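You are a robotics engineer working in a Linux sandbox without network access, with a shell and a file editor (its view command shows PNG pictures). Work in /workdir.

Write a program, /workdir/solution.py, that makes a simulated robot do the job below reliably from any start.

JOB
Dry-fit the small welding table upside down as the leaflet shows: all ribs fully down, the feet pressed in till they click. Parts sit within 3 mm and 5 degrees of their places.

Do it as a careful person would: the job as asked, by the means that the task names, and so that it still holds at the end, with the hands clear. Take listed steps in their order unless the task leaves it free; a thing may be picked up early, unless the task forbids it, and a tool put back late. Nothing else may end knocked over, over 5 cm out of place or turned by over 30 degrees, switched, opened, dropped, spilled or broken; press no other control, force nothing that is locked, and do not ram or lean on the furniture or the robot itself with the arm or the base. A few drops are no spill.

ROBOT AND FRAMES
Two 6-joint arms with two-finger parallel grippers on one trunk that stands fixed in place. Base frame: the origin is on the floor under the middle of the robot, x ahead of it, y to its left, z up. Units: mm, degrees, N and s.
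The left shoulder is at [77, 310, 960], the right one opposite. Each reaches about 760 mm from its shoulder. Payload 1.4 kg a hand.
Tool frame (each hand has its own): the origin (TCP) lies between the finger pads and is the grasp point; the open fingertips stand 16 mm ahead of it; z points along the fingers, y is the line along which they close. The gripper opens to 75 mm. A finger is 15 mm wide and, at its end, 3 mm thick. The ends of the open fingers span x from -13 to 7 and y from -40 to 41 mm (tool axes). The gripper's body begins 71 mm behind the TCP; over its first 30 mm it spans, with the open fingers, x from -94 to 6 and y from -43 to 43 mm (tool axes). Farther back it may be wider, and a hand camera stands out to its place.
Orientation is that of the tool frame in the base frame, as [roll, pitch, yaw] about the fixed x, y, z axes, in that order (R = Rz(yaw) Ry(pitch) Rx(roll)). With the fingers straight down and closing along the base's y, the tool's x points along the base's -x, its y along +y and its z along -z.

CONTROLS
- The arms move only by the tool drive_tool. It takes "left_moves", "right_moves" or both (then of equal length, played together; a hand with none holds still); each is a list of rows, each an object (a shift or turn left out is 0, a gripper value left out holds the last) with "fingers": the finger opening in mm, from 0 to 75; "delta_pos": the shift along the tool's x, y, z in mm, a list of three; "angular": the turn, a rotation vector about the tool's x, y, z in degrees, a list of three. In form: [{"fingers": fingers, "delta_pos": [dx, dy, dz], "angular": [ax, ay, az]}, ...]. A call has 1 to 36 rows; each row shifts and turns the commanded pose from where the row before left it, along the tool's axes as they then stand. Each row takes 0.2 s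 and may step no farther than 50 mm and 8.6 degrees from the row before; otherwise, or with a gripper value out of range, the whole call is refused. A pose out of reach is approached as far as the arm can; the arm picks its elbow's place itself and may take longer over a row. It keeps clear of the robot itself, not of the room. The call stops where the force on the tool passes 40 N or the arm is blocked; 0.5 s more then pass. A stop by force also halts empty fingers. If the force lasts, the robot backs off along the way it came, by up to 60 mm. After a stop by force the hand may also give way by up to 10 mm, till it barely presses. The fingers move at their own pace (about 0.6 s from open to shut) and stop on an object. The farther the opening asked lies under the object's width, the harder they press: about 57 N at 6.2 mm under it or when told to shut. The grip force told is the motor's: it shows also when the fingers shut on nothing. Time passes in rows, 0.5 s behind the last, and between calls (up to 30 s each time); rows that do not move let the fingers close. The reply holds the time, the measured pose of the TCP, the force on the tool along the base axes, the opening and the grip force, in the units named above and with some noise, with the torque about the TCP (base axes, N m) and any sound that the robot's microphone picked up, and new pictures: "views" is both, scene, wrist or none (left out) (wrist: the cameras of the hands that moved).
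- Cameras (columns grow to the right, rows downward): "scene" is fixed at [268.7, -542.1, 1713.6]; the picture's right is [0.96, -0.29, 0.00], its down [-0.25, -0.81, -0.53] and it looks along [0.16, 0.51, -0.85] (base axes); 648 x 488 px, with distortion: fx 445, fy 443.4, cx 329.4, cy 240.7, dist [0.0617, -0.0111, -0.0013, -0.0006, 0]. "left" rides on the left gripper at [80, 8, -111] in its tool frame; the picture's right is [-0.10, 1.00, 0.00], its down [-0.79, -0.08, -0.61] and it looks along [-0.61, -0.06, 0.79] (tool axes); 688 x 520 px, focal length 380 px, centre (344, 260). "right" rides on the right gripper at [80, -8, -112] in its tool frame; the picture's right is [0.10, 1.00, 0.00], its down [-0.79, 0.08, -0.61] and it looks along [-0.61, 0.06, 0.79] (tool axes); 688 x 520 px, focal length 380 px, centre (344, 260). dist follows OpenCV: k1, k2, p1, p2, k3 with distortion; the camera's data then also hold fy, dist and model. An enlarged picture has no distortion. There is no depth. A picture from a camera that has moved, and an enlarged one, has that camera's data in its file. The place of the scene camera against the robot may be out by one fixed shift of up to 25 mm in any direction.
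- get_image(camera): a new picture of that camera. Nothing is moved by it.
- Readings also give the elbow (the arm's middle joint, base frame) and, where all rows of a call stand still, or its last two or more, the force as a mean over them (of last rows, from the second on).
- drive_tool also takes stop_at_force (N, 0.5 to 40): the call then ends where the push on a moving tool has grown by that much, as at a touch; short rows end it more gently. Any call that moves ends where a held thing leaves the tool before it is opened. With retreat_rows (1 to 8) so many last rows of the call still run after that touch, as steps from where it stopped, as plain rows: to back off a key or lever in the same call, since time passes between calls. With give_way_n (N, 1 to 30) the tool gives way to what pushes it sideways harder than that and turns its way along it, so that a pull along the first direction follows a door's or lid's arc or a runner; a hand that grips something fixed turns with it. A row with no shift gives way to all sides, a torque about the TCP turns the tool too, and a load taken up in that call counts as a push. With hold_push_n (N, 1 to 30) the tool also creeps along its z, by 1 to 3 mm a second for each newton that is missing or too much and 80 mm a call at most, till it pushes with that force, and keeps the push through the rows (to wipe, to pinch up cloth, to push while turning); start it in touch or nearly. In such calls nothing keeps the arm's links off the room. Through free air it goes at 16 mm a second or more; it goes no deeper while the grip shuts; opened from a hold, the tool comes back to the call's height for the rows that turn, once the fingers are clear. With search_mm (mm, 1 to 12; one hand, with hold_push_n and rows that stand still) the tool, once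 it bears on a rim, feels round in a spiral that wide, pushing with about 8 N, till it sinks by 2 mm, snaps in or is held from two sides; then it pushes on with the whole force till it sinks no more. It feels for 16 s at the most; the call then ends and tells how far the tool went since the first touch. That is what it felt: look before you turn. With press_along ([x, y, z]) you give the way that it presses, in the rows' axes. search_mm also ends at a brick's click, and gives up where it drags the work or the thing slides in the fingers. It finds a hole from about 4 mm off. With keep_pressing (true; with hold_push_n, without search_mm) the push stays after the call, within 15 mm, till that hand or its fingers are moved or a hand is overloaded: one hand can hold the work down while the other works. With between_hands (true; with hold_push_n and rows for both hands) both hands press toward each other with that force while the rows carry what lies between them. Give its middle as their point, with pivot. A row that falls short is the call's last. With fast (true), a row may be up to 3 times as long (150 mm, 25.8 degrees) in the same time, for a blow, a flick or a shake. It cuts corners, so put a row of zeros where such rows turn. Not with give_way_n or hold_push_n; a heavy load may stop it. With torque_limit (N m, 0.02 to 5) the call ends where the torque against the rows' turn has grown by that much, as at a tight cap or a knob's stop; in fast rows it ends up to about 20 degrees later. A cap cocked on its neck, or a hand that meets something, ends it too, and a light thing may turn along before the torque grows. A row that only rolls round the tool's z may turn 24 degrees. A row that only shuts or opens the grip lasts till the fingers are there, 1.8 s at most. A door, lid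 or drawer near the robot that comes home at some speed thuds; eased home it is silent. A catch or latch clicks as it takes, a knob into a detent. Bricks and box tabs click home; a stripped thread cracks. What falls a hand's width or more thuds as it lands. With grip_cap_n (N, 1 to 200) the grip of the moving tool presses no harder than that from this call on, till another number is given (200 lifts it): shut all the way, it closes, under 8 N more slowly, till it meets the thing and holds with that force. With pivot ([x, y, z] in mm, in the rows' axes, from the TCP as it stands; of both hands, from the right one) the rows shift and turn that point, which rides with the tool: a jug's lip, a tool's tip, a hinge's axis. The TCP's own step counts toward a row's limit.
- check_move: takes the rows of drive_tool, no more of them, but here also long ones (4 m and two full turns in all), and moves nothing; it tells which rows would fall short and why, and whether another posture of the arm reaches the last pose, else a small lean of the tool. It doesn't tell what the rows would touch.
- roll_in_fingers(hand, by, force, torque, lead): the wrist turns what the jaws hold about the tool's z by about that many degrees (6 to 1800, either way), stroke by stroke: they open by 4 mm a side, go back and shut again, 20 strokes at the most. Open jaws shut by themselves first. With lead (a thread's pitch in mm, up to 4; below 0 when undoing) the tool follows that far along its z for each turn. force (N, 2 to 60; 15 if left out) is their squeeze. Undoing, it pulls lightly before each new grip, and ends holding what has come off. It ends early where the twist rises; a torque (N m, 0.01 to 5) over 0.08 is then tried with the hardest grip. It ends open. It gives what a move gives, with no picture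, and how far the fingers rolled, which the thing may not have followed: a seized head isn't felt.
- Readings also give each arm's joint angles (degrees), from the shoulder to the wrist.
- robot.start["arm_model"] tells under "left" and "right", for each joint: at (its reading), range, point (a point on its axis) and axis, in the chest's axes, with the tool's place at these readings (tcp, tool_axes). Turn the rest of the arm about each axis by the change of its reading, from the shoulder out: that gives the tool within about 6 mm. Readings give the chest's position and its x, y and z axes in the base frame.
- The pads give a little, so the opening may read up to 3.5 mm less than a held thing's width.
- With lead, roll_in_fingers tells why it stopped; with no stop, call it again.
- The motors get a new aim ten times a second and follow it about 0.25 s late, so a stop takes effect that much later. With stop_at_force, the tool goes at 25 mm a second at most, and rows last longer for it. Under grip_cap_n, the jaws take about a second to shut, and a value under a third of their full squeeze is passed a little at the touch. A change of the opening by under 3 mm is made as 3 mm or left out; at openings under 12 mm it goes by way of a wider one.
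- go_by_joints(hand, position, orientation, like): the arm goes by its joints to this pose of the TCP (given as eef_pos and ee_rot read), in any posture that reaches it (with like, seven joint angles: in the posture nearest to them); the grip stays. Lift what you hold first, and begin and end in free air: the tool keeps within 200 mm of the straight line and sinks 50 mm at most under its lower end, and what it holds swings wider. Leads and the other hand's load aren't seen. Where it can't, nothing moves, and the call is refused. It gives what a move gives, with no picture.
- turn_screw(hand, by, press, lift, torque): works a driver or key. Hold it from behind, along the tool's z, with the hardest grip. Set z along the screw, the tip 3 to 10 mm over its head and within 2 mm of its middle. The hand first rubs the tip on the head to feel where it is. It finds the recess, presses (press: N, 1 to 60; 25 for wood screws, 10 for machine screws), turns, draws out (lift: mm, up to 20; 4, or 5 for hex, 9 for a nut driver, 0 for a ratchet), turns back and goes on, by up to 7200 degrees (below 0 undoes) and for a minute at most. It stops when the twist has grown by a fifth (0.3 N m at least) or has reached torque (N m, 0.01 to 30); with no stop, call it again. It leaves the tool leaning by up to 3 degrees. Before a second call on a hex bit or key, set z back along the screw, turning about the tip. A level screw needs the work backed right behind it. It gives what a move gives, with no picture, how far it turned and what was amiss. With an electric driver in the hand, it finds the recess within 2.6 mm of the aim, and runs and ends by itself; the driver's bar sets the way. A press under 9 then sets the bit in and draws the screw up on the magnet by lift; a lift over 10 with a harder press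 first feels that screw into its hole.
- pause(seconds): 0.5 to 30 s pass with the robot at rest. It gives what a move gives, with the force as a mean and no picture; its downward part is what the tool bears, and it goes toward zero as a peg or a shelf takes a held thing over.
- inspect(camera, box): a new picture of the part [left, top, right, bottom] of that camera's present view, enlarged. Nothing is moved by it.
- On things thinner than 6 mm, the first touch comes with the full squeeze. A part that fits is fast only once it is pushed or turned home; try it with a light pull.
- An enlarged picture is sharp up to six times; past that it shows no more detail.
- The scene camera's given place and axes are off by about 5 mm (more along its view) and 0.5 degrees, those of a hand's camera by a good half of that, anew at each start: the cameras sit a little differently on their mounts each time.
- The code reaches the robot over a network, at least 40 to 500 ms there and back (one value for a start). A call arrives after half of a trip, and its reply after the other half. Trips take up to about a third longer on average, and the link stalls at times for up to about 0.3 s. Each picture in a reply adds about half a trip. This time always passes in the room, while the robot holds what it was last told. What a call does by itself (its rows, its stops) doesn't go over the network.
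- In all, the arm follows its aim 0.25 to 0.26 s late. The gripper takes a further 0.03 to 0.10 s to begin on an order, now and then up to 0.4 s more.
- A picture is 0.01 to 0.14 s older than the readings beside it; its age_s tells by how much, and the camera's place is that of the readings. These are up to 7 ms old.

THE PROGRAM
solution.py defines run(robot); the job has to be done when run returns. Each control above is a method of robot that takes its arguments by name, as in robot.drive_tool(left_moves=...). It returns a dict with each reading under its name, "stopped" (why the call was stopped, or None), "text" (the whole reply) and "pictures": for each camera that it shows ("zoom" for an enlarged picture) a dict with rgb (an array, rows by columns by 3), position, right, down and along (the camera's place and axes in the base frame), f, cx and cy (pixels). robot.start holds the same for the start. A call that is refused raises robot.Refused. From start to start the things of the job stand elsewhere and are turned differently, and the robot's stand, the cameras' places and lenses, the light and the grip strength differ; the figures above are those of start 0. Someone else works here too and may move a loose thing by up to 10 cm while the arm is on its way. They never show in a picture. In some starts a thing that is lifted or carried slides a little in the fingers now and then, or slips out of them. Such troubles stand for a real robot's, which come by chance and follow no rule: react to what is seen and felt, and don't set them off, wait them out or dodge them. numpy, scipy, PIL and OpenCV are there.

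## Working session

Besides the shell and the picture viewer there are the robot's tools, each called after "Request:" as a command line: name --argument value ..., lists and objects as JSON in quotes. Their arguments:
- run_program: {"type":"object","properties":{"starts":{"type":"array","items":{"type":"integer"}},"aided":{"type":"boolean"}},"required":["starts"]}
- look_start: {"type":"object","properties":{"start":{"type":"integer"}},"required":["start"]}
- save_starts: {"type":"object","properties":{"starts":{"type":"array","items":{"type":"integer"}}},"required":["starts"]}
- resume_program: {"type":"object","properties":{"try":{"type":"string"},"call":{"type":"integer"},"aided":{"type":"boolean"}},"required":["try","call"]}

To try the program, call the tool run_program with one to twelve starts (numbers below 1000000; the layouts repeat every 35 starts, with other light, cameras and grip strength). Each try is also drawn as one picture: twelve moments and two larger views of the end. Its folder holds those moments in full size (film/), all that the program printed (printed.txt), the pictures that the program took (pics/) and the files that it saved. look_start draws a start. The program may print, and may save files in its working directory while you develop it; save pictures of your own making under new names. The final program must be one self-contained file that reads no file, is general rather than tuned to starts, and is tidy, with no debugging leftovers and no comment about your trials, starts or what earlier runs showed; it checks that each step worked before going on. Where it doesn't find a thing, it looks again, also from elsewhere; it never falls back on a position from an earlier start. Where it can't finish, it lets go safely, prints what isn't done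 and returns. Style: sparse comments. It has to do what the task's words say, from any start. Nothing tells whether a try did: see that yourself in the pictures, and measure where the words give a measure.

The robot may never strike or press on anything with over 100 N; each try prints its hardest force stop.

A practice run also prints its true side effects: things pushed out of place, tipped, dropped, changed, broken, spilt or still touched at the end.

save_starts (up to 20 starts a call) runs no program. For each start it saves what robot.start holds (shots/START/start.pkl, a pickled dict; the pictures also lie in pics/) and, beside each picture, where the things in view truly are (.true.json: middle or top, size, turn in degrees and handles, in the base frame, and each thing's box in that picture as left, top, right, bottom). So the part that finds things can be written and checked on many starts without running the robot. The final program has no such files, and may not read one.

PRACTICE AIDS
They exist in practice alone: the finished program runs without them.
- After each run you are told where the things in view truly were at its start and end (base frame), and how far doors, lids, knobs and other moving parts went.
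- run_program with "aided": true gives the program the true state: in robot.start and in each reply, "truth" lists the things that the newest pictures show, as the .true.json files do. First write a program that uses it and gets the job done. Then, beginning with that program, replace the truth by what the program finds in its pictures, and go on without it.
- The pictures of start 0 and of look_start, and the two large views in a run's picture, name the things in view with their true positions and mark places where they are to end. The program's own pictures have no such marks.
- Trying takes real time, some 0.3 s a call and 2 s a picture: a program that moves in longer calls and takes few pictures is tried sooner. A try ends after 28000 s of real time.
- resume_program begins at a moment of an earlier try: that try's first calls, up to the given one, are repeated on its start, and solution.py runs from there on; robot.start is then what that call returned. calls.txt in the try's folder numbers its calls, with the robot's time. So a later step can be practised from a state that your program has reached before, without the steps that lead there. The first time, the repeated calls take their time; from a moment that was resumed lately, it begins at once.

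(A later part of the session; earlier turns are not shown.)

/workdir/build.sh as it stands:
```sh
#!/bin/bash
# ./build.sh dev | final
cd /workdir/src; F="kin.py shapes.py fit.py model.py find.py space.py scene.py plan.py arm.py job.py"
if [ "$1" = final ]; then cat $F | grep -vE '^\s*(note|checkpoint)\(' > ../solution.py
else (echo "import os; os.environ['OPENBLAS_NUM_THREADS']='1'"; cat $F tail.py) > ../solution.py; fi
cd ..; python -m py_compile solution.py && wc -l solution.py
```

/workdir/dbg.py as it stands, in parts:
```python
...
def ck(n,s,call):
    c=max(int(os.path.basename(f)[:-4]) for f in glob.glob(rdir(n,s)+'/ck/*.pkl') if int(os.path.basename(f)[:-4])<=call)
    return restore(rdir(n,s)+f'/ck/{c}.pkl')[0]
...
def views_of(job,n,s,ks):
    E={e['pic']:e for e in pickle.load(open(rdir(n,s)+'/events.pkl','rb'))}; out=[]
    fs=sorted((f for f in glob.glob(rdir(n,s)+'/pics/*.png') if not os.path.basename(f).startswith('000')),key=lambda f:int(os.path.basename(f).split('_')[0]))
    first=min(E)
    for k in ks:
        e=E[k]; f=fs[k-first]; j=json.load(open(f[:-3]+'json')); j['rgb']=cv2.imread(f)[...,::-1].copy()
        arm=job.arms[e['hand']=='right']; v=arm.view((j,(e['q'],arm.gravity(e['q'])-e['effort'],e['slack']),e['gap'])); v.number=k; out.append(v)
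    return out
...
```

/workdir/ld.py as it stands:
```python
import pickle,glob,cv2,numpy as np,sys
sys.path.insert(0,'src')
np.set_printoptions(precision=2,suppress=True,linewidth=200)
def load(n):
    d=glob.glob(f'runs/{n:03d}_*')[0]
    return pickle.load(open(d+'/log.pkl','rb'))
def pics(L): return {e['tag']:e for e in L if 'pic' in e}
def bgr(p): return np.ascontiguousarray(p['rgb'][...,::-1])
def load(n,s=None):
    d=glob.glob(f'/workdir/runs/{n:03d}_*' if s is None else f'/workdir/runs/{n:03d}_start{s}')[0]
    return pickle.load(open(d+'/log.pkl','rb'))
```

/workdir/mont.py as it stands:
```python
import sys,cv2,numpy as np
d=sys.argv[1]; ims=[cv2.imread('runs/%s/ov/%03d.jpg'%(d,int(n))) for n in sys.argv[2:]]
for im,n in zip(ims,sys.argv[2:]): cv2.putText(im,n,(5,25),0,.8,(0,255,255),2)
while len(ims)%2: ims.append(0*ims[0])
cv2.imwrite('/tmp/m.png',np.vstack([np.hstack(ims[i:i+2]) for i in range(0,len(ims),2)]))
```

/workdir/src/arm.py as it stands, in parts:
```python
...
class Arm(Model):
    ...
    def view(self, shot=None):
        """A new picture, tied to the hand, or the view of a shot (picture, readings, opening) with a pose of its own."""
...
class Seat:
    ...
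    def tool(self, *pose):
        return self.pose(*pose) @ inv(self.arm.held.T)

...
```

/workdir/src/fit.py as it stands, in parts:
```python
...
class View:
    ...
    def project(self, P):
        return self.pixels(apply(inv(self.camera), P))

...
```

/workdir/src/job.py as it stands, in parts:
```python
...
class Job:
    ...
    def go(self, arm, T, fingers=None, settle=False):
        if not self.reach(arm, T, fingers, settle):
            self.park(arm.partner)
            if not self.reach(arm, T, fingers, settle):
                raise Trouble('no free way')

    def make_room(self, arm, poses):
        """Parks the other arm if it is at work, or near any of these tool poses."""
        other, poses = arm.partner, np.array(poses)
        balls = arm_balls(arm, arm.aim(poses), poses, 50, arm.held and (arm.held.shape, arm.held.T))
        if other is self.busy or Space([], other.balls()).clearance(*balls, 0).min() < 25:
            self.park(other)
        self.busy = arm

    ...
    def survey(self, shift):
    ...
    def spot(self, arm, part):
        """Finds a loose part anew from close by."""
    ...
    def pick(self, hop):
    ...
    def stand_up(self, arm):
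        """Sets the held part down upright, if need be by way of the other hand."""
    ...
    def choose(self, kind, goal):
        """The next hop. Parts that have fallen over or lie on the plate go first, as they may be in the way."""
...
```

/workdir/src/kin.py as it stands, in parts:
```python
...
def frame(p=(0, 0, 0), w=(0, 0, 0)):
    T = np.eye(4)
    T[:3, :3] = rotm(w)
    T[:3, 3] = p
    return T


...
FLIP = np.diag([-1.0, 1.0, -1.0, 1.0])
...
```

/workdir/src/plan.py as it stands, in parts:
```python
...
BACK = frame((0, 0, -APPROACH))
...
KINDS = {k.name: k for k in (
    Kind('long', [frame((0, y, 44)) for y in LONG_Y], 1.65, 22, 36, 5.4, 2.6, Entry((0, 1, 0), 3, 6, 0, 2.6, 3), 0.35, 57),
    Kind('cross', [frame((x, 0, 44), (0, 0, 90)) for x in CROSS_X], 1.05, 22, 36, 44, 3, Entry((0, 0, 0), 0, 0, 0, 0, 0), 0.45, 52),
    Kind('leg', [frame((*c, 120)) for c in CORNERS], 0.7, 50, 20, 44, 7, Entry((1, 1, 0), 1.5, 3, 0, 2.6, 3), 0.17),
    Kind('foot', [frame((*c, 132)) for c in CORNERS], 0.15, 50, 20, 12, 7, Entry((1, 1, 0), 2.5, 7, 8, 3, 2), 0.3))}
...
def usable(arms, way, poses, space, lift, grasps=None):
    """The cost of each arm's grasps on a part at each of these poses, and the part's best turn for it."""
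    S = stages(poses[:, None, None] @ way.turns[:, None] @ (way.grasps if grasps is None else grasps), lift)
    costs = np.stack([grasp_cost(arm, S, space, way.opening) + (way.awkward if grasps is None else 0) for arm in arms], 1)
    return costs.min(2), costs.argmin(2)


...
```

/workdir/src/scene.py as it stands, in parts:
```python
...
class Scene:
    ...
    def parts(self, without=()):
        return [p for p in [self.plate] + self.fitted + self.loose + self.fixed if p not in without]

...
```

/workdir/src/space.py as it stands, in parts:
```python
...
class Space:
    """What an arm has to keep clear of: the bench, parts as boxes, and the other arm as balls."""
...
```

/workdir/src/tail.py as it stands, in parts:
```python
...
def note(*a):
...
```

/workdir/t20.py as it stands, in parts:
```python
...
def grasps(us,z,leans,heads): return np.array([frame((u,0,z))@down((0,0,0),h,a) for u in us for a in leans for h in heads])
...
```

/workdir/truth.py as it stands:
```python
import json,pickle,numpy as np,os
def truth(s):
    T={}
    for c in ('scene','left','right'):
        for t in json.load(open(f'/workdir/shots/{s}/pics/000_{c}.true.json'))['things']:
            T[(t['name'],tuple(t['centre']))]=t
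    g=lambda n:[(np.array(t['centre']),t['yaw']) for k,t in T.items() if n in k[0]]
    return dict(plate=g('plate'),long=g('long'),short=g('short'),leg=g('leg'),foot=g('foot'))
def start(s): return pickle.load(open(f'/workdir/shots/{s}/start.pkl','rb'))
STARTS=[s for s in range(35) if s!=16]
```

View /tmp/m.png

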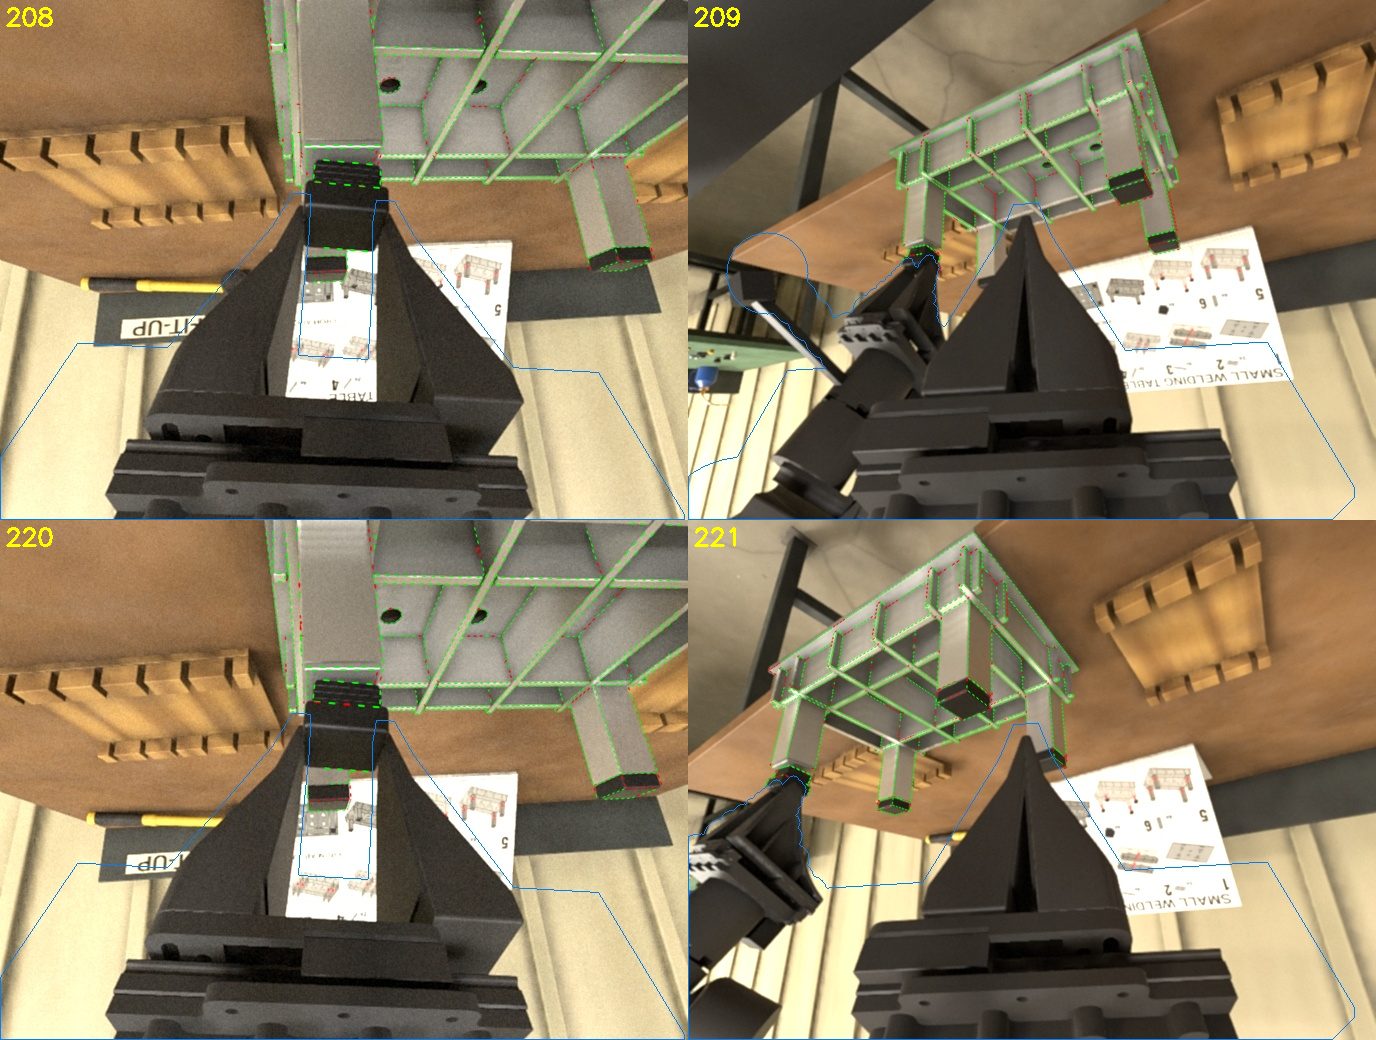

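```bash
cd /workdir && grep -nE "HOP|SEEK|TROUBLE|meeting|offered|check " runs/040_start76/log.txt | sed -n 11,26p | cut -c1-170; cat > t75.py <<'EOF'
from dbg import *
import sys
n,s=40,76; ims=[]
job=ck(n,s,671)
for k in map(int,sys.argv[1:]):
    v=views_of(job,n,s,[k])[0]; c=v.project(np.array([[336.3,-123.9,866]]))[0].astype(int); c=np.clip(c,90,v.size-90)
    im=cv2.resize(v.rgb[c[1]-90:c[1]+90,c[0]-90:c[0]+90,::-1],(450,450),interpolation=cv2.INTER_CUBIC); cv2.putText(im,str(k),(5,20),0,.7,(0,255,255),2); ims.append(im)
cv2.imwrite('/tmp/m.png',np.vstack([np.hstack(ims[i:i+3]) for i in range(0,len(ims),3)]))
EOF
grep -nE " seen |HOP leg" runs/040_start76/log.txt | sed -n 10,22p | cut -c1-150; awk '$1>=530 && $1<=575' runs/040_start76/log.txt | grep "#" | cut -c1-40,100-200 | tail -8
```

```text
198:218 539 check long False 0.84 236.24 [-0.3 -0.1 0.2 0.3 -0.1 0.0] #64 #65
199:218 539 check long True 0.85 237.24 [-0.2 -0.1 0.2 0.3 -0.1 0.0] #64 #65
200:218 539 HOP cross right True 5.72 [541.7 -280.3 791.7] [419.7 20.5 790.0] [-1.7 -20.0] 5.00 [0.0 0.0 0.0]
237:248 620 check cross False 0.85 161.42 [-0.2 0.0 0.0 -0.0 -0.0 0.1] #73 #74
238:248 620 check cross True 0.86 163.02 [-0.2 0.0 0.1 0.0 -0.0 0.1] #73 #74
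239:248 620 HOP cross right True 4.74 [542.5 -316.3 791.9] [411.9 -45.1 790.0] [-1.7 -20.0] 5.00 [0.0 0.0 0.0]
271:274 681 check cross False 0.94 95.03 [0.2 -0.0 0.0 0.1 -0.1 0.2] #82 #83
272:274 681 check cross True 0.94 83.90 [0.1 -0.1 0.3 0.1 -0.0 0.2] #82 #83
273:274 681 HOP cross right True 11.12 [541.1 -244.1 791.1] [430.4 121.8 790.0] [-3.2 -40.0] 5.00 [0.0 0.0 0.0]
311:305 764 check cross False 0.93 162.20 [0.1 0.2 0.3 -0.2 -0.0 -0.0] #91 #92
312:305 764 check cross True 0.96 159.19 [0.3 0.2 0.5 -0.2 0.1 -0.0] #91 #92
313:305 764 HOP cross right True 7.94 [540.6 -208.2 791.2] [425.7 86.3 790.0] [-2.5 -30.0] 5.00 [0.0 0.0 0.0]
347:332 830 check cross False 0.93 118.56 [0.0 -0.2 0.1 -0.1 0.0 0.1] #100 #101
348:332 830 check cross True 0.94 121.00 [0.0 -0.2 0.1 -0.1 0.0 0.1] #100 #101
349:332 830 HOP cross right True 4.46 [542.7 -352.2 792.1] [404.9 -110.9 790.0] [-1.7 -20.0] 5.00 [0.0 0.0 0.0]
382:359 898 check cross False 0.80 89.52 [0.2 0.1 0.0 0.0 -0.1 -0.0] #109 #110
412:379 945 seen [-1.2 -1.1 -0.9 -1.4 -4.6 -0.5]
418:384 956 HOP leg left True 4.75 [368.7 380.2 858.6] [493.8 97.0 866.0] [-1.7 -20.0] 30.00 [0.0 0.0 0.0]
455:414 1036 seen [-0.3 0.2 -0.0 -0.3 -0.2 0.4]
461:419 1047 HOP leg left True 13.13 [537.7 358.5 861.3] [469.7 -136.2 866.0] [-3.8 -50.0] 30.00 [0.0 0.0 0.0]
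497:446 1121 seen [-0.8 0.8 -0.1 0.3 0.3 -0.0]
503:451 1131 HOP leg left True 5.49 [511.2 543.9 861.8] [360.3 110.1 866.0] [-2.5 -30.0] 30.00 [0.0 0.0 0.0]
536:477 1203 seen [0.2 0.3 1.0 0.1 -0.1 -0.1]
542:482 1214 HOP leg left False 68.83 [791.1 215.1 859.6] False [-21.4 -85.0] 30.00 [0.0 0.0 0.0]
561:509 1299 HOP leg left False 8.11 [392.7 356.8 754.1] False [14.1 80.0] 30.00 [0.0 0.0 0.0]
587:538 1406 HOP leg right True 2.97 [370.4 -388.8 858.5] [336.2 -122.4 866.0] [-1.7 -20.0] 30.00 [0.0 0.0 0.0]
619:561 1466 seen [0.1 -1.3 0.8 -0.5 0.1 -0.4]
655:591 1542 seen [-2.5 0.4 1.9 0.3 0.8 0.0]
696:624 1617 seen [-3.0 -0.4 2.6 -0.0 1.1 0.1]
561 1466 pressed 0.89 646.86 [0.2 -0.8 0
561 1466 held leg 0.81 53.91 [0.1 0.1 -0
561 1466 held leg 0.80 53.87 [-0.0 0.3 0
566 1477 plate 0.89 863.13 1.54 [0.3 0.1
566 1477 plate 0.88 556.71 0.41 [-0.1 0.
566 1477 check leg False 0.74 103.70 [0.
566 1477 check leg True 0.80 102.90 [-0.
569 1487 spot foot 0.99 36.40 0.99 [3.7 
```

```bash
cd /workdir && awk '$1>=482 && $1<=570' runs/040_start76/log.txt | grep -E "#|SEEK|meeting|HOP|set down|TROUBLE" | sed -E 's/\[[^]]*\] *#/#/' | cut -c1-130 | tail -32
```

```text
509 1299 HOP leg left False 8.11 [392.7 356.8 754.1] False [14.1 80.0] 30.00 [0.0 0.0 0.0]
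511 1326 spot leg 0.94 59.14 0.91 #155
516 1338 held leg 0.78 49.22 [-0.5 -0.2 1.1 0.3 -0.8 -1.0] #156
516 1338 held leg 0.80 49.28 [-0.5 -0.1 1.1 0.3 -0.8 -1.3] #156
517 1339 meeting 3.22 [320.6 115.5 1033.5] [5.1 -6.1 -6.1] [7.6 6.1 -2.3]
520 1349 held leg 0.80 48.89 [-0.8 0.1 -0.3 -0.1 -0.3 -0.1] #157
520 1349 held leg 0.82 48.84 [-0.9 0.1 -0.4 -0.1 -0.3 -0.1] #157
523 1359 offered 0.83 73.89 #158
530 1377 held leg 0.93 43.54 [-0.0 -0.7 0.4 0.2 -0.2 0.0] #159
533 1390 held leg 0.80 44.97 [0.1 0.6 0.9 1.6 0.0 0.1] #160
533 1390 held leg 0.93 45.52 [0.3 -1.1 0.2 3.7 0.2 0.1] #160
535 1396 set down [-1.1 -0.1 -1.5 -0.1 0.1 0.1]
538 1406 HOP leg right True 2.97 [370.4 -388.8 858.5] [336.2 -122.4 866.0] [-1.7 -20.0] 30.00 [0.0 0.0 0.0]
541 1415 spot leg 0.78 87.14 0.75 #161
549 1440 plate 0.89 534.35 3.13 [-0.5 -1.3 0.1 0.2 0.1 0.0] #163
549 1440 plate 0.90 688.01 2.24 [1.0 0.4 0.7 -0.0 0.1 -0.1] #162
549 1440 held leg 0.82 94.88 [-2.4 0.1 2.2 0.6 -0.5 -0.6] #162 #163
549 1440 held leg 0.82 94.87 [-2.6 0.1 2.4 0.6 -0.6 -0.6] #162 #163
552 1446 plate 0.90 531.89 0.31 [-0.2 -0.0 -0.1 -0.0 0.0 -0.0] #165
552 1446 plate 0.88 710.02 1.42 [0.1 -0.5 0.5 0.0 0.0 0.0] #164
552 1446 held leg 0.83 94.06 [0.5 0.1 -0.4 0.0 0.1 0.1] #164 #165
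552 1446 held leg 0.83 94.06 [0.6 0.2 -0.4 0.0 0.2 0.2] #164 #165
561 1466 plate 0.90 531.83 0.59 [0.1 0.2 0.0 -0.0 -0.0 -0.0] #167
561 1466 pressed 0.89 646.86 #166
561 1466 held leg 0.81 53.91 [0.1 0.1 -0.1 -0.4 -0.2 -0.1] #166 #167
561 1466 held leg 0.80 53.87 [-0.0 0.3 0.1 -0.5 -0.4 -0.1] #166 #167
566 1477 plate 0.89 863.13 1.54 [0.3 0.1 -0.0 0.0 0.1 -0.0] #168
566 1477 plate 0.88 556.71 0.41 [-0.1 0.1 -0.1 -0.0 -0.1 0.0] #169
566 1477 check leg False 0.74 103.70 #168 #169
566 1477 check leg True 0.80 102.90 #168 #169
566 1477 HOP foot right True 12.97 [408.2 -337.8 764.1] [494.0 96.7 878.0] [-7.8 -45.0] 29.60 [0.0 0.0 0.0]
569 1487 spot foot 0.99 36.40 0.99 #170
```

```bash
cd /workdir && python mont.py 040_start76 155 158 161 168
```

```text
(no output)
```

View /tmp/m.png

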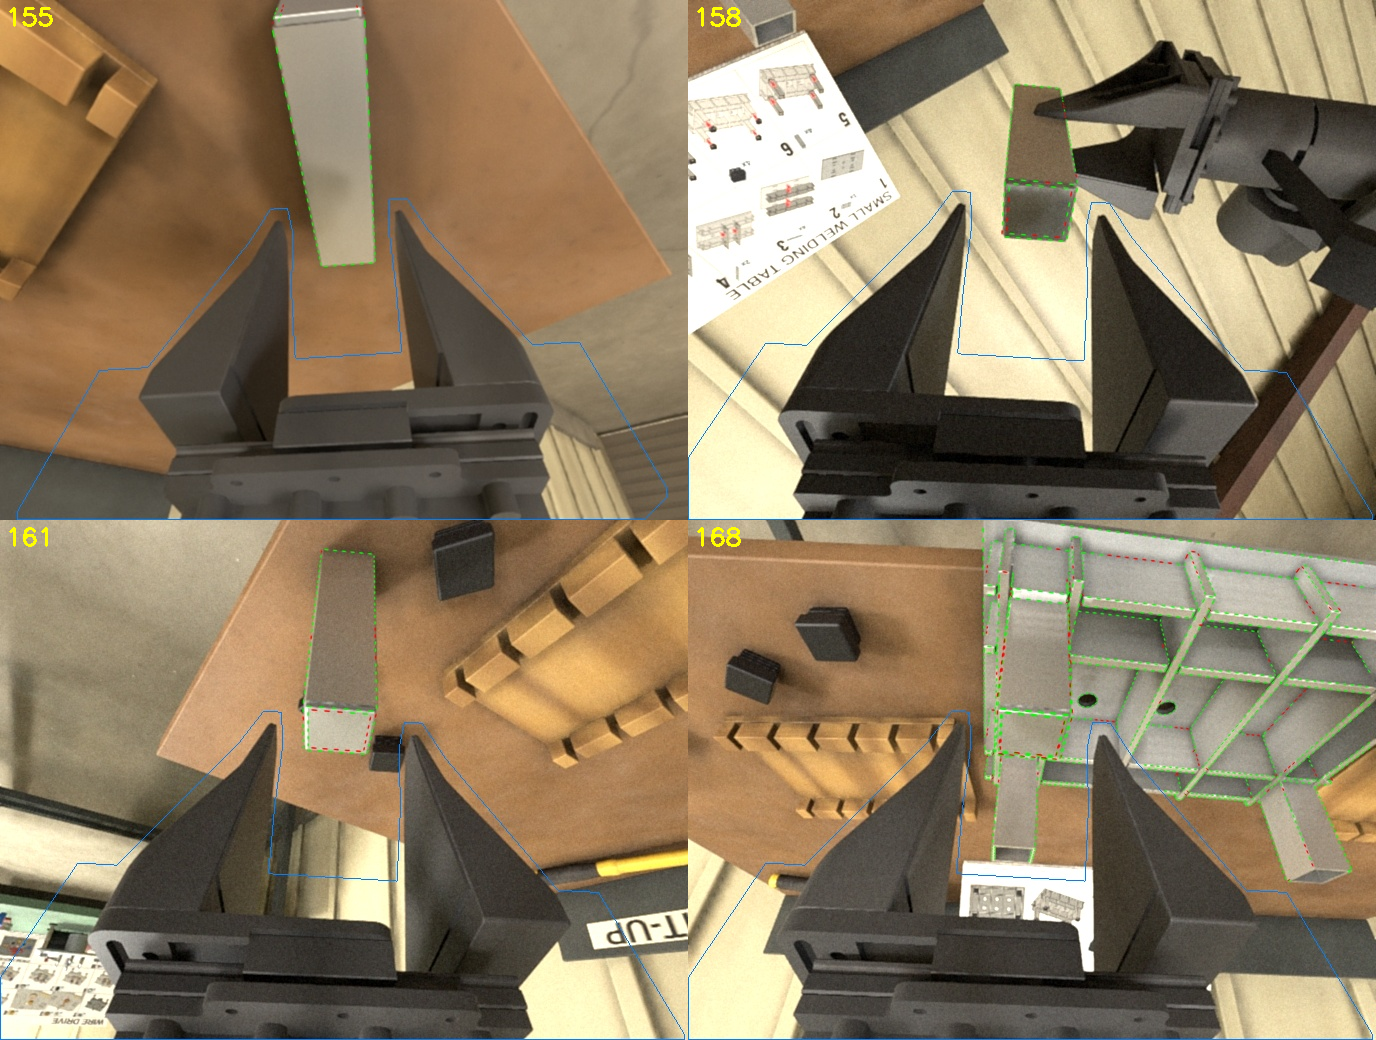

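```bash
cd /workdir && grep -H "SEEK leg" runs/0[2-4]*/log.txt | awk '$7<=5' | sed 's/runs\///; s/\/log.txt//' | cut -c1-100 | tail -40; awk '$1>=482 && $1<=509' runs/040_start76/log.txt | cut -c1-150 | grep -v still | head -30
```

```text
036_start64:397 1028 SEEK leg 146.30 0.90 0 [496.0 515.8 753.6] 89.35
036_start73:442 1207 SEEK leg 164.90 0.86 0 [301.1 389.4 802.5] 0.16
038_start64:442 1146 SEEK leg 262.63 0.89 0 [471.1 431.1 754.4] 89.92
038_start68:914 2474 SEEK leg 28.56 0.77 0 [385.3 -196.7 808.2] 2.53
038_start68:928 2538 SEEK leg 68.76 0.75 0 [384.8 -196.5 806.2] 2.96
040_start76:509 1299 SEEK leg 321.09 0.89 0 [433.5 400.9 754.1] 90.15
040_start83:392 970 SEEK leg 181.70 0.81 0 [458.3 608.2 755.6] 90.20
482 1214 plate 0.89 766.78 1.02 [0.2 0.2 0.2 -0.1 -0.0 -0.0] [-0.1 -0.1 -0.1] #145
482 1214 plate 0.88 531.13 2.63 [-0.4 -0.2 -0.5 0.1 0.0 -0.0] [-0.0 0.1 0.1] #146
482 1214 check leg False 0.89 86.66 [-0.0 0.0 0.2 -0.2 0.1 0.3] #145 #146
482 1214 check leg True 0.88 83.63 [-0.0 0.1 0.3 -0.3 0.0 0.2] #145 #146
482 1214 HOP leg left False 68.83 [791.1 215.1 859.6] False [-21.4 -85.0] 30.00 [0.0 0.0 0.0]
482 1214 go left 65 10.51
485 1225 spot leg 1.00 43.00 0.93 [2.0 1.5 0.1 -0.2 0.0 0.8] #147
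487 1235 at grasp [4.3 0.7 0.1 0.1 0.4 0.2]
488 1236 gripped 29.60 [5.0 0.7 0.1 0.1 0.4 0.3]
490 1238 held leg 1.00 27.00 [0.2 0.2 0.2 -1.3 -0.1 0.1] [0.9 0.3 0.5 0.2 0.7 0.7] #148
490 1238 go right 25 40.00
491 1241 go left 73 25.35
495 1257 go right 2 40.00
496 1258 go left 33 40.00
499 1267 go left 26 40.00
501 1274 go left 42 40.00
503 1280 go left 42 40.00
505 1287 go left 28 40.00
507 1293 go left 23 40.00
509 1299 SEEK leg 321.09 0.89 0 [433.5 400.9 754.1] 90.15
509 1299 review leg 0.86 [-0.2 -0.1 0.1 0.0 -0.2 0.1]
509 1299 meeting 3.27 [351.9 102.9 968.8] [4.9 -6.2 -6.1] [7.0 6.2 -3.5]
509 1299 HOP leg left False 8.11 [392.7 356.8 754.1] False [14.1 80.0] 30.00 [0.0 0.0 0.0]
509 1299 go left 29 27.73
```

```bash
cd /workdir && cat > src/exp_end.py <<'EOF'
def experiment(robot):
    job = Job(robot); job.survey(0); sc = job.scene; out = []
    legs = sorted((p for p in sc.loose if p.kind == 'leg'), key=lambda p: np.linalg.norm(p.T[:2, 3] - (380, 330)))
    way = KINDS['leg']; rng = np.random.default_rng(0)

    def looks(part, closed, n):
        cost, turn = (x[0] for x in usable(job.arms, way, part.T[None], Space(sc.parts([part])), way.lift))
        ok = np.argwhere(cost < cost.min() + 15)
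        for a, g in ok[rng.permutation(len(ok))[:n]]:
            arm = job.arms[a]; T = part.T @ way.turns[turn[a, g]] @ way.grasps[g]
            job.make_room(arm, [T]); job.go(arm, T @ BACK, way.opening, settle=True); job.spot(arm, part)
            v = arm.view(); c = v.project(part.T[:3, 3]); h = 55
            box = [int(c[0] - h * 1.32), int(c[1] - h), int(c[0] + h * 1.32), int(c[1] + h)]
            p = robot.inspect(camera=arm.hand, box=box)['pictures']['zoom']
            out.append(dict(pic=p, whole=dict(rgb=v.rgb, f=v.f, cx=v.centre[0] + .5, cy=v.centre[1] + .5), tool=arm.tool.T, mount=arm.mount, gap=arm.gap, leg=part.T, closed=closed))
            pickle.dump(out, open('zoom.pkl', 'wb'))

    for part in legs[:2]:
        looks(part, False, 3)
        part.T = part.T @ frame((0, 0, -60)) @ FLIP @ frame((0, 0, 60))
        hop = job.choose('leg', sc.plate.T @ way.places[0])
        note('HOP', hop and hop.part is part, hop and hop.target is None, hop and hop.cost)
        if hop and hop.part is part and hop.target is None:
            try:
                job.pick(hop); job.stand_up(hop.arm)
            except Trouble as t:
                note('TROUBLE', repr(t)); return
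            if part not in sc.loose: note('TROUBLE laid down'); return
            looks(part, True, 4)
        else:
            return
EOF
echo '{"most":5,"exp":"/workdir/src/exp_end.py"}' > conf.json; ./build.sh dev; grep -n "FLIP =" src/kin.py
```

```text
2454 solution.py
59:FLIP = np.diag([-1.0, 1.0, -1.0, 1.0])
```

Request:
run_program --starts '[0,37,74,111,148,185,222,259]' --aided true

```text
start 0: the program ran to its end; ended at 194 s after 86 calls; force stops 0; side effects: none; picture: runs/041_start0/film.png
truly, at the start (base frame, mm): slotted table plate middle [494.0, -7.0, 743.0], turned -159.0 degrees; long tabbed rib middle [504.0, 297.0, 773.0], turned -3.0 degrees; long tabbed rib middle [502.0, 261.0, 773.0], turned -3.0 degrees; long tabbed rib middle [500.0, 225.0, 773.0], turned -3.0 degrees; long tabbed rib middle [498.0, 189.0, 773.0], turned -3.0 degrees; short cross rib middle [567.0, -210.0, 770.0], turned -1.0 degrees; short cross rib middle [567.0, -246.0, 770.0], turned -1.0 degrees; short cross rib middle [566.0, -282.0, 770.0], turned -1.0 degrees; short cross rib middle [566.0, -318.0, 770.0], turned -1.0 degrees; short cross rib middle [566.0, -354.0, 770.0], turned -1.0 degrees; short cross rib middle [565.0, -390.0, 770.0], turned -1.0 degrees; square tube leg middle [540.0, 405.0, 800.0], turned -153.0 degrees; square tube leg middle [402.0, 399.0, 800.0], turned 58.0 degrees; square tube leg middle [448.0, 510.0, 800.0], turned 64.0 degrees; square tube leg middle [390.0, 496.0, 800.0], turned 113.0 degrees; push-in foot middle [343.0, -293.0, 752.0], turned -155.0 degrees
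truly, at the end (base frame, mm): slotted table plate middle [494.0, -7.0, 743.0], turned -159.0 degrees; long tabbed rib middle [504.0, 297.0, 773.0], turned -3.0 degrees; long tabbed rib middle [502.0, 261.0, 773.0], turned -3.0 degrees; long tabbed rib middle [500.0, 225.0, 773.0], turned -3.0 degrees; long tabbed rib middle [498.0, 189.0, 773.0], turned -3.0 degrees; short cross rib middle [567.0, -210.0, 770.0], turned -1.0 degrees; short cross rib middle [567.0, -246.0, 770.0], turned -1.0 degrees; short cross rib middle [566.0, -282.0, 770.0], turned -1.0 degrees; short cross rib middle [566.0, -318.0, 770.0], turned -1.0 degrees; short cross rib middle [566.0, -354.0, 770.0], turned -1.0 degrees; short cross rib middle [565.0, -390.0, 770.0], turned -1.0 degrees; square tube leg middle [540.0, 405.0, 800.0], turned -153.0 degrees; square tube leg middle [313.0, 114.0, 755.0], turned 8.0 degrees; square tube leg middle [448.0, 510.0, 800.0], turned 64.0 degrees; square tube leg middle [390.0, 496.0, 800.0], turned 113.0 degrees; push-in foot middle [343.0, -293.0, 752.0], turned -155.0 degrees

start 37: the program ran to its end; ended at 431 s after 172 calls; force stops 0; side effects: none; picture: runs/041_start37/film.png
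truly, at the start (base frame, mm): slotted table plate middle [425.0, -123.0, 743.0], turned 168.0 degrees; long tabbed rib middle [507.0, 244.0, 773.0], turned -3.0 degrees; long tabbed rib middle [505.0, 208.0, 773.0], turned -3.0 degrees; long tabbed rib middle [503.0, 172.0, 773.0], turned -3.0 degrees; long tabbed rib middle [502.0, 136.0, 773.0], turned -3.0 degrees; short cross rib middle [479.0, -320.0, 770.0], turned -16.0 degrees; short cross rib middle [469.0, -355.0, 770.0], turned -16.0 degrees; short cross rib middle [459.0, -389.0, 770.0], turned -16.0 degrees; short cross rib middle [449.0, -424.0, 770.0], turned -16.0 degrees; short cross rib middle [438.0, -458.0, 770.0], turned -16.0 degrees; short cross rib middle [428.0, -493.0, 770.0], turned -16.0 degrees; square tube leg middle [355.0, 301.0, 800.0], turned -39.0 degrees; square tube leg middle [575.0, 41.0, 800.0], turned -84.0 degrees; square tube leg middle [316.0, 385.0, 800.0], turned -84.0 degrees; square tube leg middle [280.0, 285.0, 800.0], turned -50.0 degrees; push-in foot middle [285.0, -527.0, 752.0], turned -144.0 degrees
truly, at the end (base frame, mm): slotted table plate middle [425.0, -123.0, 743.0], turned 168.0 degrees; long tabbed rib middle [507.0, 244.0, 773.0], turned -3.0 degrees; long tabbed rib middle [505.0, 208.0, 773.0], turned -3.0 degrees; long tabbed rib middle [503.0, 172.0, 773.0], turned -3.0 degrees; long tabbed rib middle [502.0, 136.0, 773.0], turned -3.0 degrees; short cross rib middle [479.0, -320.0, 770.0], turned -16.0 degrees; short cross rib middle [469.0, -355.0, 770.0], turned -16.0 degrees; short cross rib middle [459.0, -389.0, 770.0], turned -16.0 degrees; short cross rib middle [449.0, -424.0, 770.0], turned -16.0 degrees; short cross rib middle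 [438.0, -458.0, 770.0], turned -16.0 degrees; short cross rib middle [428.0, -493.0, 770.0], turned -16.0 degrees; square tube leg middle [270.0, -266.0, 800.0], turned 149.0 degrees; square tube leg middle [575.0, 41.0, 800.0], turned -84.0 degrees; square tube leg middle [298.0, -363.0, 800.0], turned -92.0 degrees; push-in foot middle [285.0, -527.0, 752.0], turned -144.0 degrees; push-in foot middle [242.0, -362.0, 752.0], turned -9.0 degrees

start 74: the program ran to its end; ended at 437 s after 181 calls; force stops 0; side effects: none; picture: runs/041_start74/film.png
truly, at the start (base frame, mm): slotted table plate middle [494.0, -72.0, 743.0], turned 177.0 degrees; long tabbed rib middle [455.0, 216.0, 773.0], turned 0.0 degrees; long tabbed rib middle [455.0, 180.0, 773.0], turned 0.0 degrees; long tabbed rib middle [455.0, 144.0, 773.0], turned 0.0 degrees; long tabbed rib middle [455.0, 108.0, 773.0], turned 0.0 degrees; short cross rib middle [430.0, -296.0, 770.0], turned 2.0 degrees; short cross rib middle [431.0, -332.0, 770.0], turned 2.0 degrees; short cross rib middle [432.0, -368.0, 770.0], turned 2.0 degrees; short cross rib middle [434.0, -404.0, 770.0], turned 2.0 degrees; short cross rib middle [435.0, -440.0, 770.0], turned 2.0 degrees; short cross rib middle [436.0, -476.0, 770.0], turned 2.0 degrees; square tube leg middle [313.0, 286.0, 800.0], turned -13.0 degrees; square tube leg middle [533.0, 355.0, 800.0], turned -132.0 degrees; square tube leg middle [715.0, 167.0, 800.0], turned 160.0 degrees; square tube leg middle [696.0, 279.0, 800.0], turned -135.0 degrees; push-in foot middle [392.0, -232.0, 752.0], turned -98.0 degrees
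truly, at the end (base frame, mm): slotted table plate middle [494.0, -72.0, 743.0], turned 177.0 degrees; long tabbed rib middle [455.0, 216.0, 773.0], turned 0.0 degrees; long tabbed rib middle [455.0, 180.0, 773.0], turned 0.0 degrees; long tabbed rib middle [455.0, 144.0, 773.0], turned 0.0 degrees; long tabbed rib middle [455.0, 108.0, 773.0], turned 0.0 degrees; short cross rib middle [430.0, -296.0, 770.0], turned 2.0 degrees; short cross rib middle [431.0, -332.0, 770.0], turned 2.0 degrees; short cross rib middle [432.0, -368.0, 770.0], turned 2.0 degrees; short cross rib middle [434.0, -404.0, 770.0], turned 2.0 degrees; short cross rib middle [435.0, -440.0, 770.0], turned 2.0 degrees; short cross rib middle [436.0, -476.0, 770.0], turned 2.0 degrees; square tube leg middle [269.0, 257.0, 800.0], turned -149.0 degrees; square tube leg middle [278.0, -254.0, 800.0], turned -29.0 degrees; square tube leg middle [715.0, 167.0, 800.0], turned 160.0 degrees; square tube leg middle [696.0, 279.0, 800.0], turned -135.0 degrees; push-in foot middle [392.0, -232.0, 752.0], turned -98.0 degrees

start 111: the program ran to its end; ended at 479 s after 170 calls; force stops 0; side effects: none; picture: runs/041_start111/film.png
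truly, at the start (base frame, mm): slotted table plate middle [567.0, 2.0, 743.0], turned -94.0 degrees; long tabbed rib middle [547.0, 316.0, 773.0], turned -2.0 degrees; long tabbed rib middle [546.0, 281.0, 773.0], turned -2.0 degrees; long tabbed rib middle [545.0, 245.0, 773.0], turned -2.0 degrees; long tabbed rib middle [544.0, 209.0, 773.0], turned -2.0 degrees; short cross rib middle [551.0, -197.0, 770.0], turned 3.0 degrees; short cross rib middle [553.0, -233.0, 770.0], turned 3.0 degrees; short cross rib middle [555.0, -269.0, 770.0], turned 3.0 degrees; short cross rib middle [557.0, -305.0, 770.0], turned 3.0 degrees; short cross rib middle [558.0, -341.0, 770.0], turned 3.0 degrees; short cross rib middle [560.0, -377.0, 770.0], turned 3.0 degrees; square tube leg middle [399.0, 98.0, 800.0], turned -36.0 degrees; square tube leg middle [533.0, 371.0, 800.0], turned -53.0 degrees; square tube leg middle [502.0, 558.0, 800.0], turned -23.0 degrees; square tube leg middle [790.0, 236.0, 800.0], turned -150.0 degrees; push-in foot middle [510.0, -487.0, 752.0], turned -57.0 degrees
truly, at the end (base frame, mm): slotted table plate middle [567.0, 2.0, 743.0], turned -94.0 degrees; long tabbed rib middle [547.0, 316.0, 773.0], turned -2.0 degrees; long tabbed rib middle [546.0, 281.0, 773.0], turned -2.0 degrees; long tabbed rib middle [545.0, 245.0, 773.0], turned -2.0 degrees; long tabbed rib middle [544.0, 209.0, 773.0], turned -2.0 degrees; short cross rib middle [551.0, -197.0, 770.0], turned 3.0 degrees; short cross rib middle [553.0, -233.0, 770.0], turned 3.0 degrees; short cross rib middle [555.0, -269.0, 770.0], turned 3.0 degrees; short cross rib middle [557.0, -305.0, 770.0], turned 3.0 degrees; short cross rib middle [558.0, -341.0, 770.0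], turned 3.0 degrees; short cross rib middle [560.0, -377.0, 770.0], turned 3.0 degrees; square tube leg middle [362.0, 355.0, 800.0], turned -178.0 degrees; square tube leg middle [383.0, -285.0, 800.0], turned -89.0 degrees; square tube leg middle [502.0, 558.0, 800.0], turned -23.0 degrees; square tube leg middle [790.0, 236.0, 800.0], turned -150.0 degrees; push-in foot middle [510.0, -487.0, 752.0], turned -57.0 degrees

start 148: the program ran to its end; ended at 356 s after 151 calls; force stops 0; side effects: none; picture: runs/041_start148/film.png
truly, at the start (base frame, mm): slotted table plate middle [436.0, -41.0, 743.0], turned 18.0 degrees; long tabbed rib middle [386.0, 296.0, 773.0], turned 3.0 degrees; long tabbed rib middle [388.0, 260.0, 773.0], turned 3.0 degrees; long tabbed rib middle [390.0, 224.0, 773.0], turned 3.0 degrees; long tabbed rib middle [392.0, 188.0, 773.0], turned 3.0 degrees; short cross rib middle [384.0, -252.0, 770.0], turned 36.0 degrees; short cross rib middle [405.0, -282.0, 770.0], turned 36.0 degrees; short cross rib middle [426.0, -311.0, 770.0], turned 36.0 degrees; short cross rib middle [447.0, -340.0, 770.0], turned 36.0 degrees; short cross rib middle [468.0, -369.0, 770.0], turned 36.0 degrees; short cross rib middle [489.0, -398.0, 770.0], turned 36.0 degrees; square tube leg middle [461.0, 367.0, 800.0], turned 104.0 degrees; square tube leg middle [376.0, 421.0, 800.0], turned -174.0 degrees; square tube leg middle [257.0, 135.0, 800.0], turned 40.0 degrees; square tube leg middle [361.0, 358.0, 800.0], turned 56.0 degrees; push-in foot middle [205.0, -472.0, 752.0], turned -93.0 degrees
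truly, at the end (base frame, mm): slotted table plate middle [436.0, -41.0, 743.0], turned 18.0 degrees; long tabbed rib middle [386.0, 296.0, 773.0], turned 3.0 degrees; long tabbed rib middle [388.0, 260.0, 773.0], turned 3.0 degrees; long tabbed rib middle [390.0, 224.0, 773.0], turned 3.0 degrees; long tabbed rib middle [392.0, 188.0, 773.0], turned 3.0 degrees; short cross rib middle [384.0, -252.0, 770.0], turned 36.0 degrees; short cross rib middle [405.0, -282.0, 770.0], turned 36.0 degrees; short cross rib middle [426.0, -311.0, 770.0], turned 36.0 degrees; short cross rib middle [447.0, -340.0, 770.0], turned 36.0 degrees; short cross rib middle [468.0, -369.0, 770.0], turned 36.0 degrees; short cross rib middle [489.0, -398.0, 770.0], turned 36.0 degrees; square tube leg middle [236.0, -149.0, 755.0], turned 157.0 degrees; square tube leg middle [376.0, 421.0, 800.0], turned -174.0 degrees; square tube leg middle [257.0, 135.0, 800.0], turned 40.0 degrees; square tube leg middle [272.0, -268.0, 800.0], turned -121.0 degrees; push-in foot middle [205.0, -472.0, 752.0], turned -93.0 degrees

start 185: the program ran to its end; ended at 127 s after 65 calls; force stops 0; side effects: none; picture: runs/041_start185/film.png
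truly, at the start (base frame, mm): slotted table plate middle [444.0, -46.0, 743.0], turned -6.0 degrees; long tabbed rib middle [444.0, 307.0, 773.0], turned -1.0 degrees; long tabbed rib middle [444.0, 271.0, 773.0], turned -1.0 degrees; long tabbed rib middle [443.0, 235.0, 773.0], turned -1.0 degrees; long tabbed rib middle [443.0, 199.0, 773.0], turned -1.0 degrees; short cross rib middle [552.0, -241.0, 770.0], turned -14.0 degrees; short cross rib middle [543.0, -276.0, 770.0], turned -14.0 degrees; short cross rib middle [535.0, -311.0, 770.0], turned -14.0 degrees; short cross rib middle [526.0, -346.0, 770.0], turned -14.0 degrees; short cross rib middle [517.0, -381.0, 770.0], turned -14.0 degrees; short cross rib middle [508.0, -416.0, 770.0], turned -14.0 degrees; square tube leg middle [281.0, 386.0, 800.0], turned -78.0 degrees; square tube leg middle [407.0, 138.0, 800.0], turned 43.0 degrees; square tube leg middle [494.0, 125.0, 800.0], turned -97.0 degrees; square tube leg middle [494.0, 411.0, 800.0], turned -156.0 degrees; push-in foot middle [319.0, -368.0, 752.0], turned 169.0 degrees
truly, at the end (base frame, mm): slotted table plate middle [444.0, -46.0, 743.0], turned -6.0 degrees; long tabbed rib middle [444.0, 307.0, 773.0], turned -1.0 degrees; long tabbed rib middle [444.0, 271.0, 773.0], turned -1.0 degrees; long tabbed rib middle [443.0, 235.0, 773.0], turned -1.0 degrees; long tabbed rib middle [443.0, 199.0, 773.0], turned -1.0 degrees; short cross rib middle [552.0, -241.0, 770.0], turned -14.0 degrees; short cross rib middle [543.0, -276.0, 770.0], turned -14.0 degrees; short cross rib middle [535.0, -311.0, 770.0], turned -14.0 degrees; short cross rib middle [526.0, -346.0, 770.0], turned -14.0 degrees; short cross rib middle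 [517.0, -381.0, 770.0], turned -14.0 degrees; short cross rib middle [508.0, -416.0, 770.0], turned -14.0 degrees; square tube leg middle [281.0, 386.0, 800.0], turned -78.0 degrees; square tube leg middle [407.0, 138.0, 800.0], turned 43.0 degrees; square tube leg middle [494.0, 125.0, 800.0], turned -97.0 degrees; square tube leg middle [494.0, 411.0, 800.0], turned -156.0 degrees; push-in foot middle [319.0, -368.0, 752.0], turned 169.0 degrees

start 222: the program ran to its end; ended at 422 s after 174 calls; force stops 0; side effects: none; picture: runs/041_start222/film.png
truly, at the start (base frame, mm): slotted table plate middle [524.0, 11.0, 743.0], turned -93.0 degrees; long tabbed rib middle [461.0, 336.0, 773.0], turned 2.0 degrees; long tabbed rib middle [462.0, 300.0, 773.0], turned 2.0 degrees; long tabbed rib middle [464.0, 264.0, 773.0], turned 2.0 degrees; long tabbed rib middle [465.0, 228.0, 773.0], turned 2.0 degrees; short cross rib middle [566.0, -250.0, 770.0], turned 4.0 degrees; short cross rib middle [569.0, -286.0, 770.0], turned 4.0 degrees; short cross rib middle [571.0, -322.0, 770.0], turned 4.0 degrees; short cross rib middle [574.0, -358.0, 770.0], turned 4.0 degrees; short cross rib middle [577.0, -393.0, 770.0], turned 4.0 degrees; short cross rib middle [580.0, -429.0, 770.0], turned 4.0 degrees; square tube leg middle [662.0, 389.0, 800.0], turned -130.0 degrees; square tube leg middle [563.0, 416.0, 800.0], turned -153.0 degrees; square tube leg middle [429.0, 409.0, 800.0], turned 25.0 degrees; square tube leg middle [350.0, 451.0, 800.0], turned 143.0 degrees; push-in foot middle [680.0, -154.0, 752.0], turned 112.0 degrees
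truly, at the end (base frame, mm): slotted table plate middle [524.0, 11.0, 743.0], turned -93.0 degrees; long tabbed rib middle [461.0, 336.0, 773.0], turned 2.0 degrees; long tabbed rib middle [462.0, 300.0, 773.0], turned 2.0 degrees; long tabbed rib middle [464.0, 264.0, 773.0], turned 2.0 degrees; long tabbed rib middle [465.0, 228.0, 773.0], turned 2.0 degrees; short cross rib middle [566.0, -250.0, 770.0], turned 4.0 degrees; short cross rib middle [569.0, -286.0, 770.0], turned 4.0 degrees; short cross rib middle [571.0, -322.0, 770.0], turned 4.0 degrees; short cross rib middle [574.0, -358.0, 770.0], turned 4.0 degrees; short cross rib middle [577.0, -393.0, 770.0], turned 4.0 degrees; short cross rib middle [580.0, -429.0, 770.0], turned 4.0 degrees; square tube leg middle [662.0, 389.0, 800.0], turned -130.0 degrees; square tube leg middle [563.0, 416.0, 800.0], turned -153.0 degrees; square tube leg middle [365.0, -235.0, 800.0], turned -2.0 degrees; square tube leg middle [327.0, -394.0, 800.0], turned -1.0 degrees; push-in foot middle [680.0, -154.0, 752.0], turned 112.0 degrees

start 259: the program ran to its end; ended at 458 s after 178 calls; force stops 0; side effects: none; picture: runs/041_start259/film.png
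truly, at the start (base frame, mm): slotted table plate middle [502.0, 6.0, 743.0], turned 95.0 degrees; long tabbed rib middle [479.0, 315.0, 773.0], turned -6.0 degrees; long tabbed rib middle [475.0, 279.0, 773.0], turned -6.0 degrees; long tabbed rib middle [471.0, 243.0, 773.0], turned -6.0 degrees; long tabbed rib middle [468.0, 207.0, 773.0], turned -6.0 degrees; short cross rib middle [483.0, -194.0, 770.0], turned 7.0 degrees; short cross rib middle [487.0, -229.0, 770.0], turned 7.0 degrees; short cross rib middle [492.0, -265.0, 770.0], turned 7.0 degrees; short cross rib middle [497.0, -301.0, 770.0], turned 7.0 degrees; short cross rib middle [501.0, -336.0, 770.0], turned 7.0 degrees; short cross rib middle [506.0, -372.0, 770.0], turned 7.0 degrees; square tube leg middle [662.0, 309.0, 800.0], turned -10.0 degrees; square tube leg middle [530.0, 414.0, 800.0], turned -24.0 degrees; square tube leg middle [340.0, 385.0, 800.0], turned 42.0 degrees; square tube leg middle [404.0, 406.0, 800.0], turned 171.0 degrees; push-in foot middle [348.0, -514.0, 752.0], turned 76.0 degrees
truly, at the end (base frame, mm): slotted table plate middle [502.0, 6.0, 743.0], turned 95.0 degrees; long tabbed rib middle [479.0, 315.0, 773.0], turned -6.0 degrees; long tabbed rib middle [475.0, 279.0, 773.0], turned -6.0 degrees; long tabbed rib middle [471.0, 243.0, 773.0], turned -6.0 degrees; long tabbed rib middle [468.0, 207.0, 773.0], turned -6.0 degrees; short cross rib middle [483.0, -194.0, 770.0], turned 7.0 degrees; short cross rib middle [487.0, -229.0, 770.0], turned 7.0 degrees; short cross rib middle [492.0, -265.0, 770.0], turned 7.0 degrees; short cross rib middle [497.0, -301.0, 770.0], turned 7.0 degrees; short cross rib middle [501.0, -336.0, 770.0], turned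 7.0 degrees; short cross rib middle [506.0, -372.0, 770.0], turned 7.0 degrees; square tube leg middle [662.0, 309.0, 800.0], turned -10.0 degrees; square tube leg middle [530.0, 414.0, 800.0], turned -24.0 degrees; square tube leg middle [287.0, -228.0, 800.0], turned 150.0 degrees; square tube leg middle [287.0, -355.0, 800.0], turned -150.0 degrees; push-in foot middle [348.0, -514.0, 752.0], turned 76.0 degrees
```

```bash
cd /workdir && for s in 0 148 185; do echo == $s; grep -E "HOP|TROUBLE|meeting|offered|CRASH|gripped" runs/041_start$s/log.txt | cut -c1-150; done; cat > t76.py <<'EOF'
from dev import *
Z=[dict(z,s=f.split('start')[1].split('/')[0]) for f in sorted(glob.glob('runs/041_*/zoom.pkl')) for z in pickle.load(open(f,'rb'))]
if __name__=='__main__':
    print(len(Z),sum(z['closed'] for z in Z)); rows=[]
    for c in (False,True):
        zs=[z for z in Z if z['closed']==c]; zs=[zs[i] for i in np.linspace(0,len(zs)-1,12).astype(int)]
        ims=[cv2.resize(z['pic']['rgb'][60:460,144:544,::-1],(250,250),interpolation=cv2.INTER_AREA) for z in zs]
        rows+=[np.hstack(ims[:6]),np.hstack(ims[6:])]
    cv2.imwrite('/tmp/m.png',np.vstack(rows))
EOF
python t76.py
```

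```text
== 0
62 122 meeting 3.34 [343.3 74.4 1041.9] [4.9 -7.3 -4.8] [5.3 8.5 -0.3]
62 122 HOP True True 8.21
67 145 gripped 29.40 [0.0 0.4 -0.5 0.0 0.1 -0.0]
70 148 meeting 3.36 [343.3 74.4 1041.9] [4.8 -7.4 -4.8] [5.3 8.5 -0.3]
76 170 offered 0.76 74.35 [2.4 0.2 -0.5 0.4 2.8 1.4] #35
79 181 gripped 29.40 [1.2 -0.5 -0.1 0.0 0.0 0.0]
86 194 TROUBLE Lost(<<run_path>.Part object at 0x7ff6b0394ec0>)
== 148
62 115 meeting 3.36 [328.7 100.1 994.9] [2.1 -7.2 -6.6] [1.9 9.0 -4.0]
62 115 HOP True True 10.41
68 143 gripped 29.50 [1.8 -1.4 -0.2 0.3 0.1 -0.6]
71 146 meeting 3.40 [328.7 100.1 994.9] [2.1 -7.3 -6.5] [1.9 9.0 -4.0]
77 166 offered 0.70 74.60 [2.8 2.5 -0.1 -0.6 0.6 -1.3] #35
80 176 gripped 29.30 [0.4 -1.1 1.3 0.1 0.0 -0.1]
126 281 meeting 3.29 [315.2 86.6 970.7] [1.7 -8.4 -5.2] [0.8 8.4 -5.3]
126 281 HOP True True 13.49
132 306 gripped 29.50 [2.9 -0.4 -0.7 -0.0 0.6 -0.0]
135 309 meeting 3.31 [315.2 86.6 970.7] [1.7 -8.5 -5.0] [0.8 8.4 -5.3]
141 330 offered 0.77 73.58 [2.6 -0.1 2.4 0.8 -0.5 -0.6] #62
144 340 gripped 29.40 [2.5 0.2 0.0 -0.3 0.3 0.0]
151 356 TROUBLE Lost(<<run_path>.Part object at 0x7f71543d0470>)
== 185
62 110 meeting 3.30 [315.2 86.6 970.7] [1.7 -8.4 -5.2] [1.8 8.0 -5.8]
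62 110 HOP True True 10.40
65 127 TROUBLE Lost(<<run_path>.Part object at 0x7f4935139180>)
86 44
```

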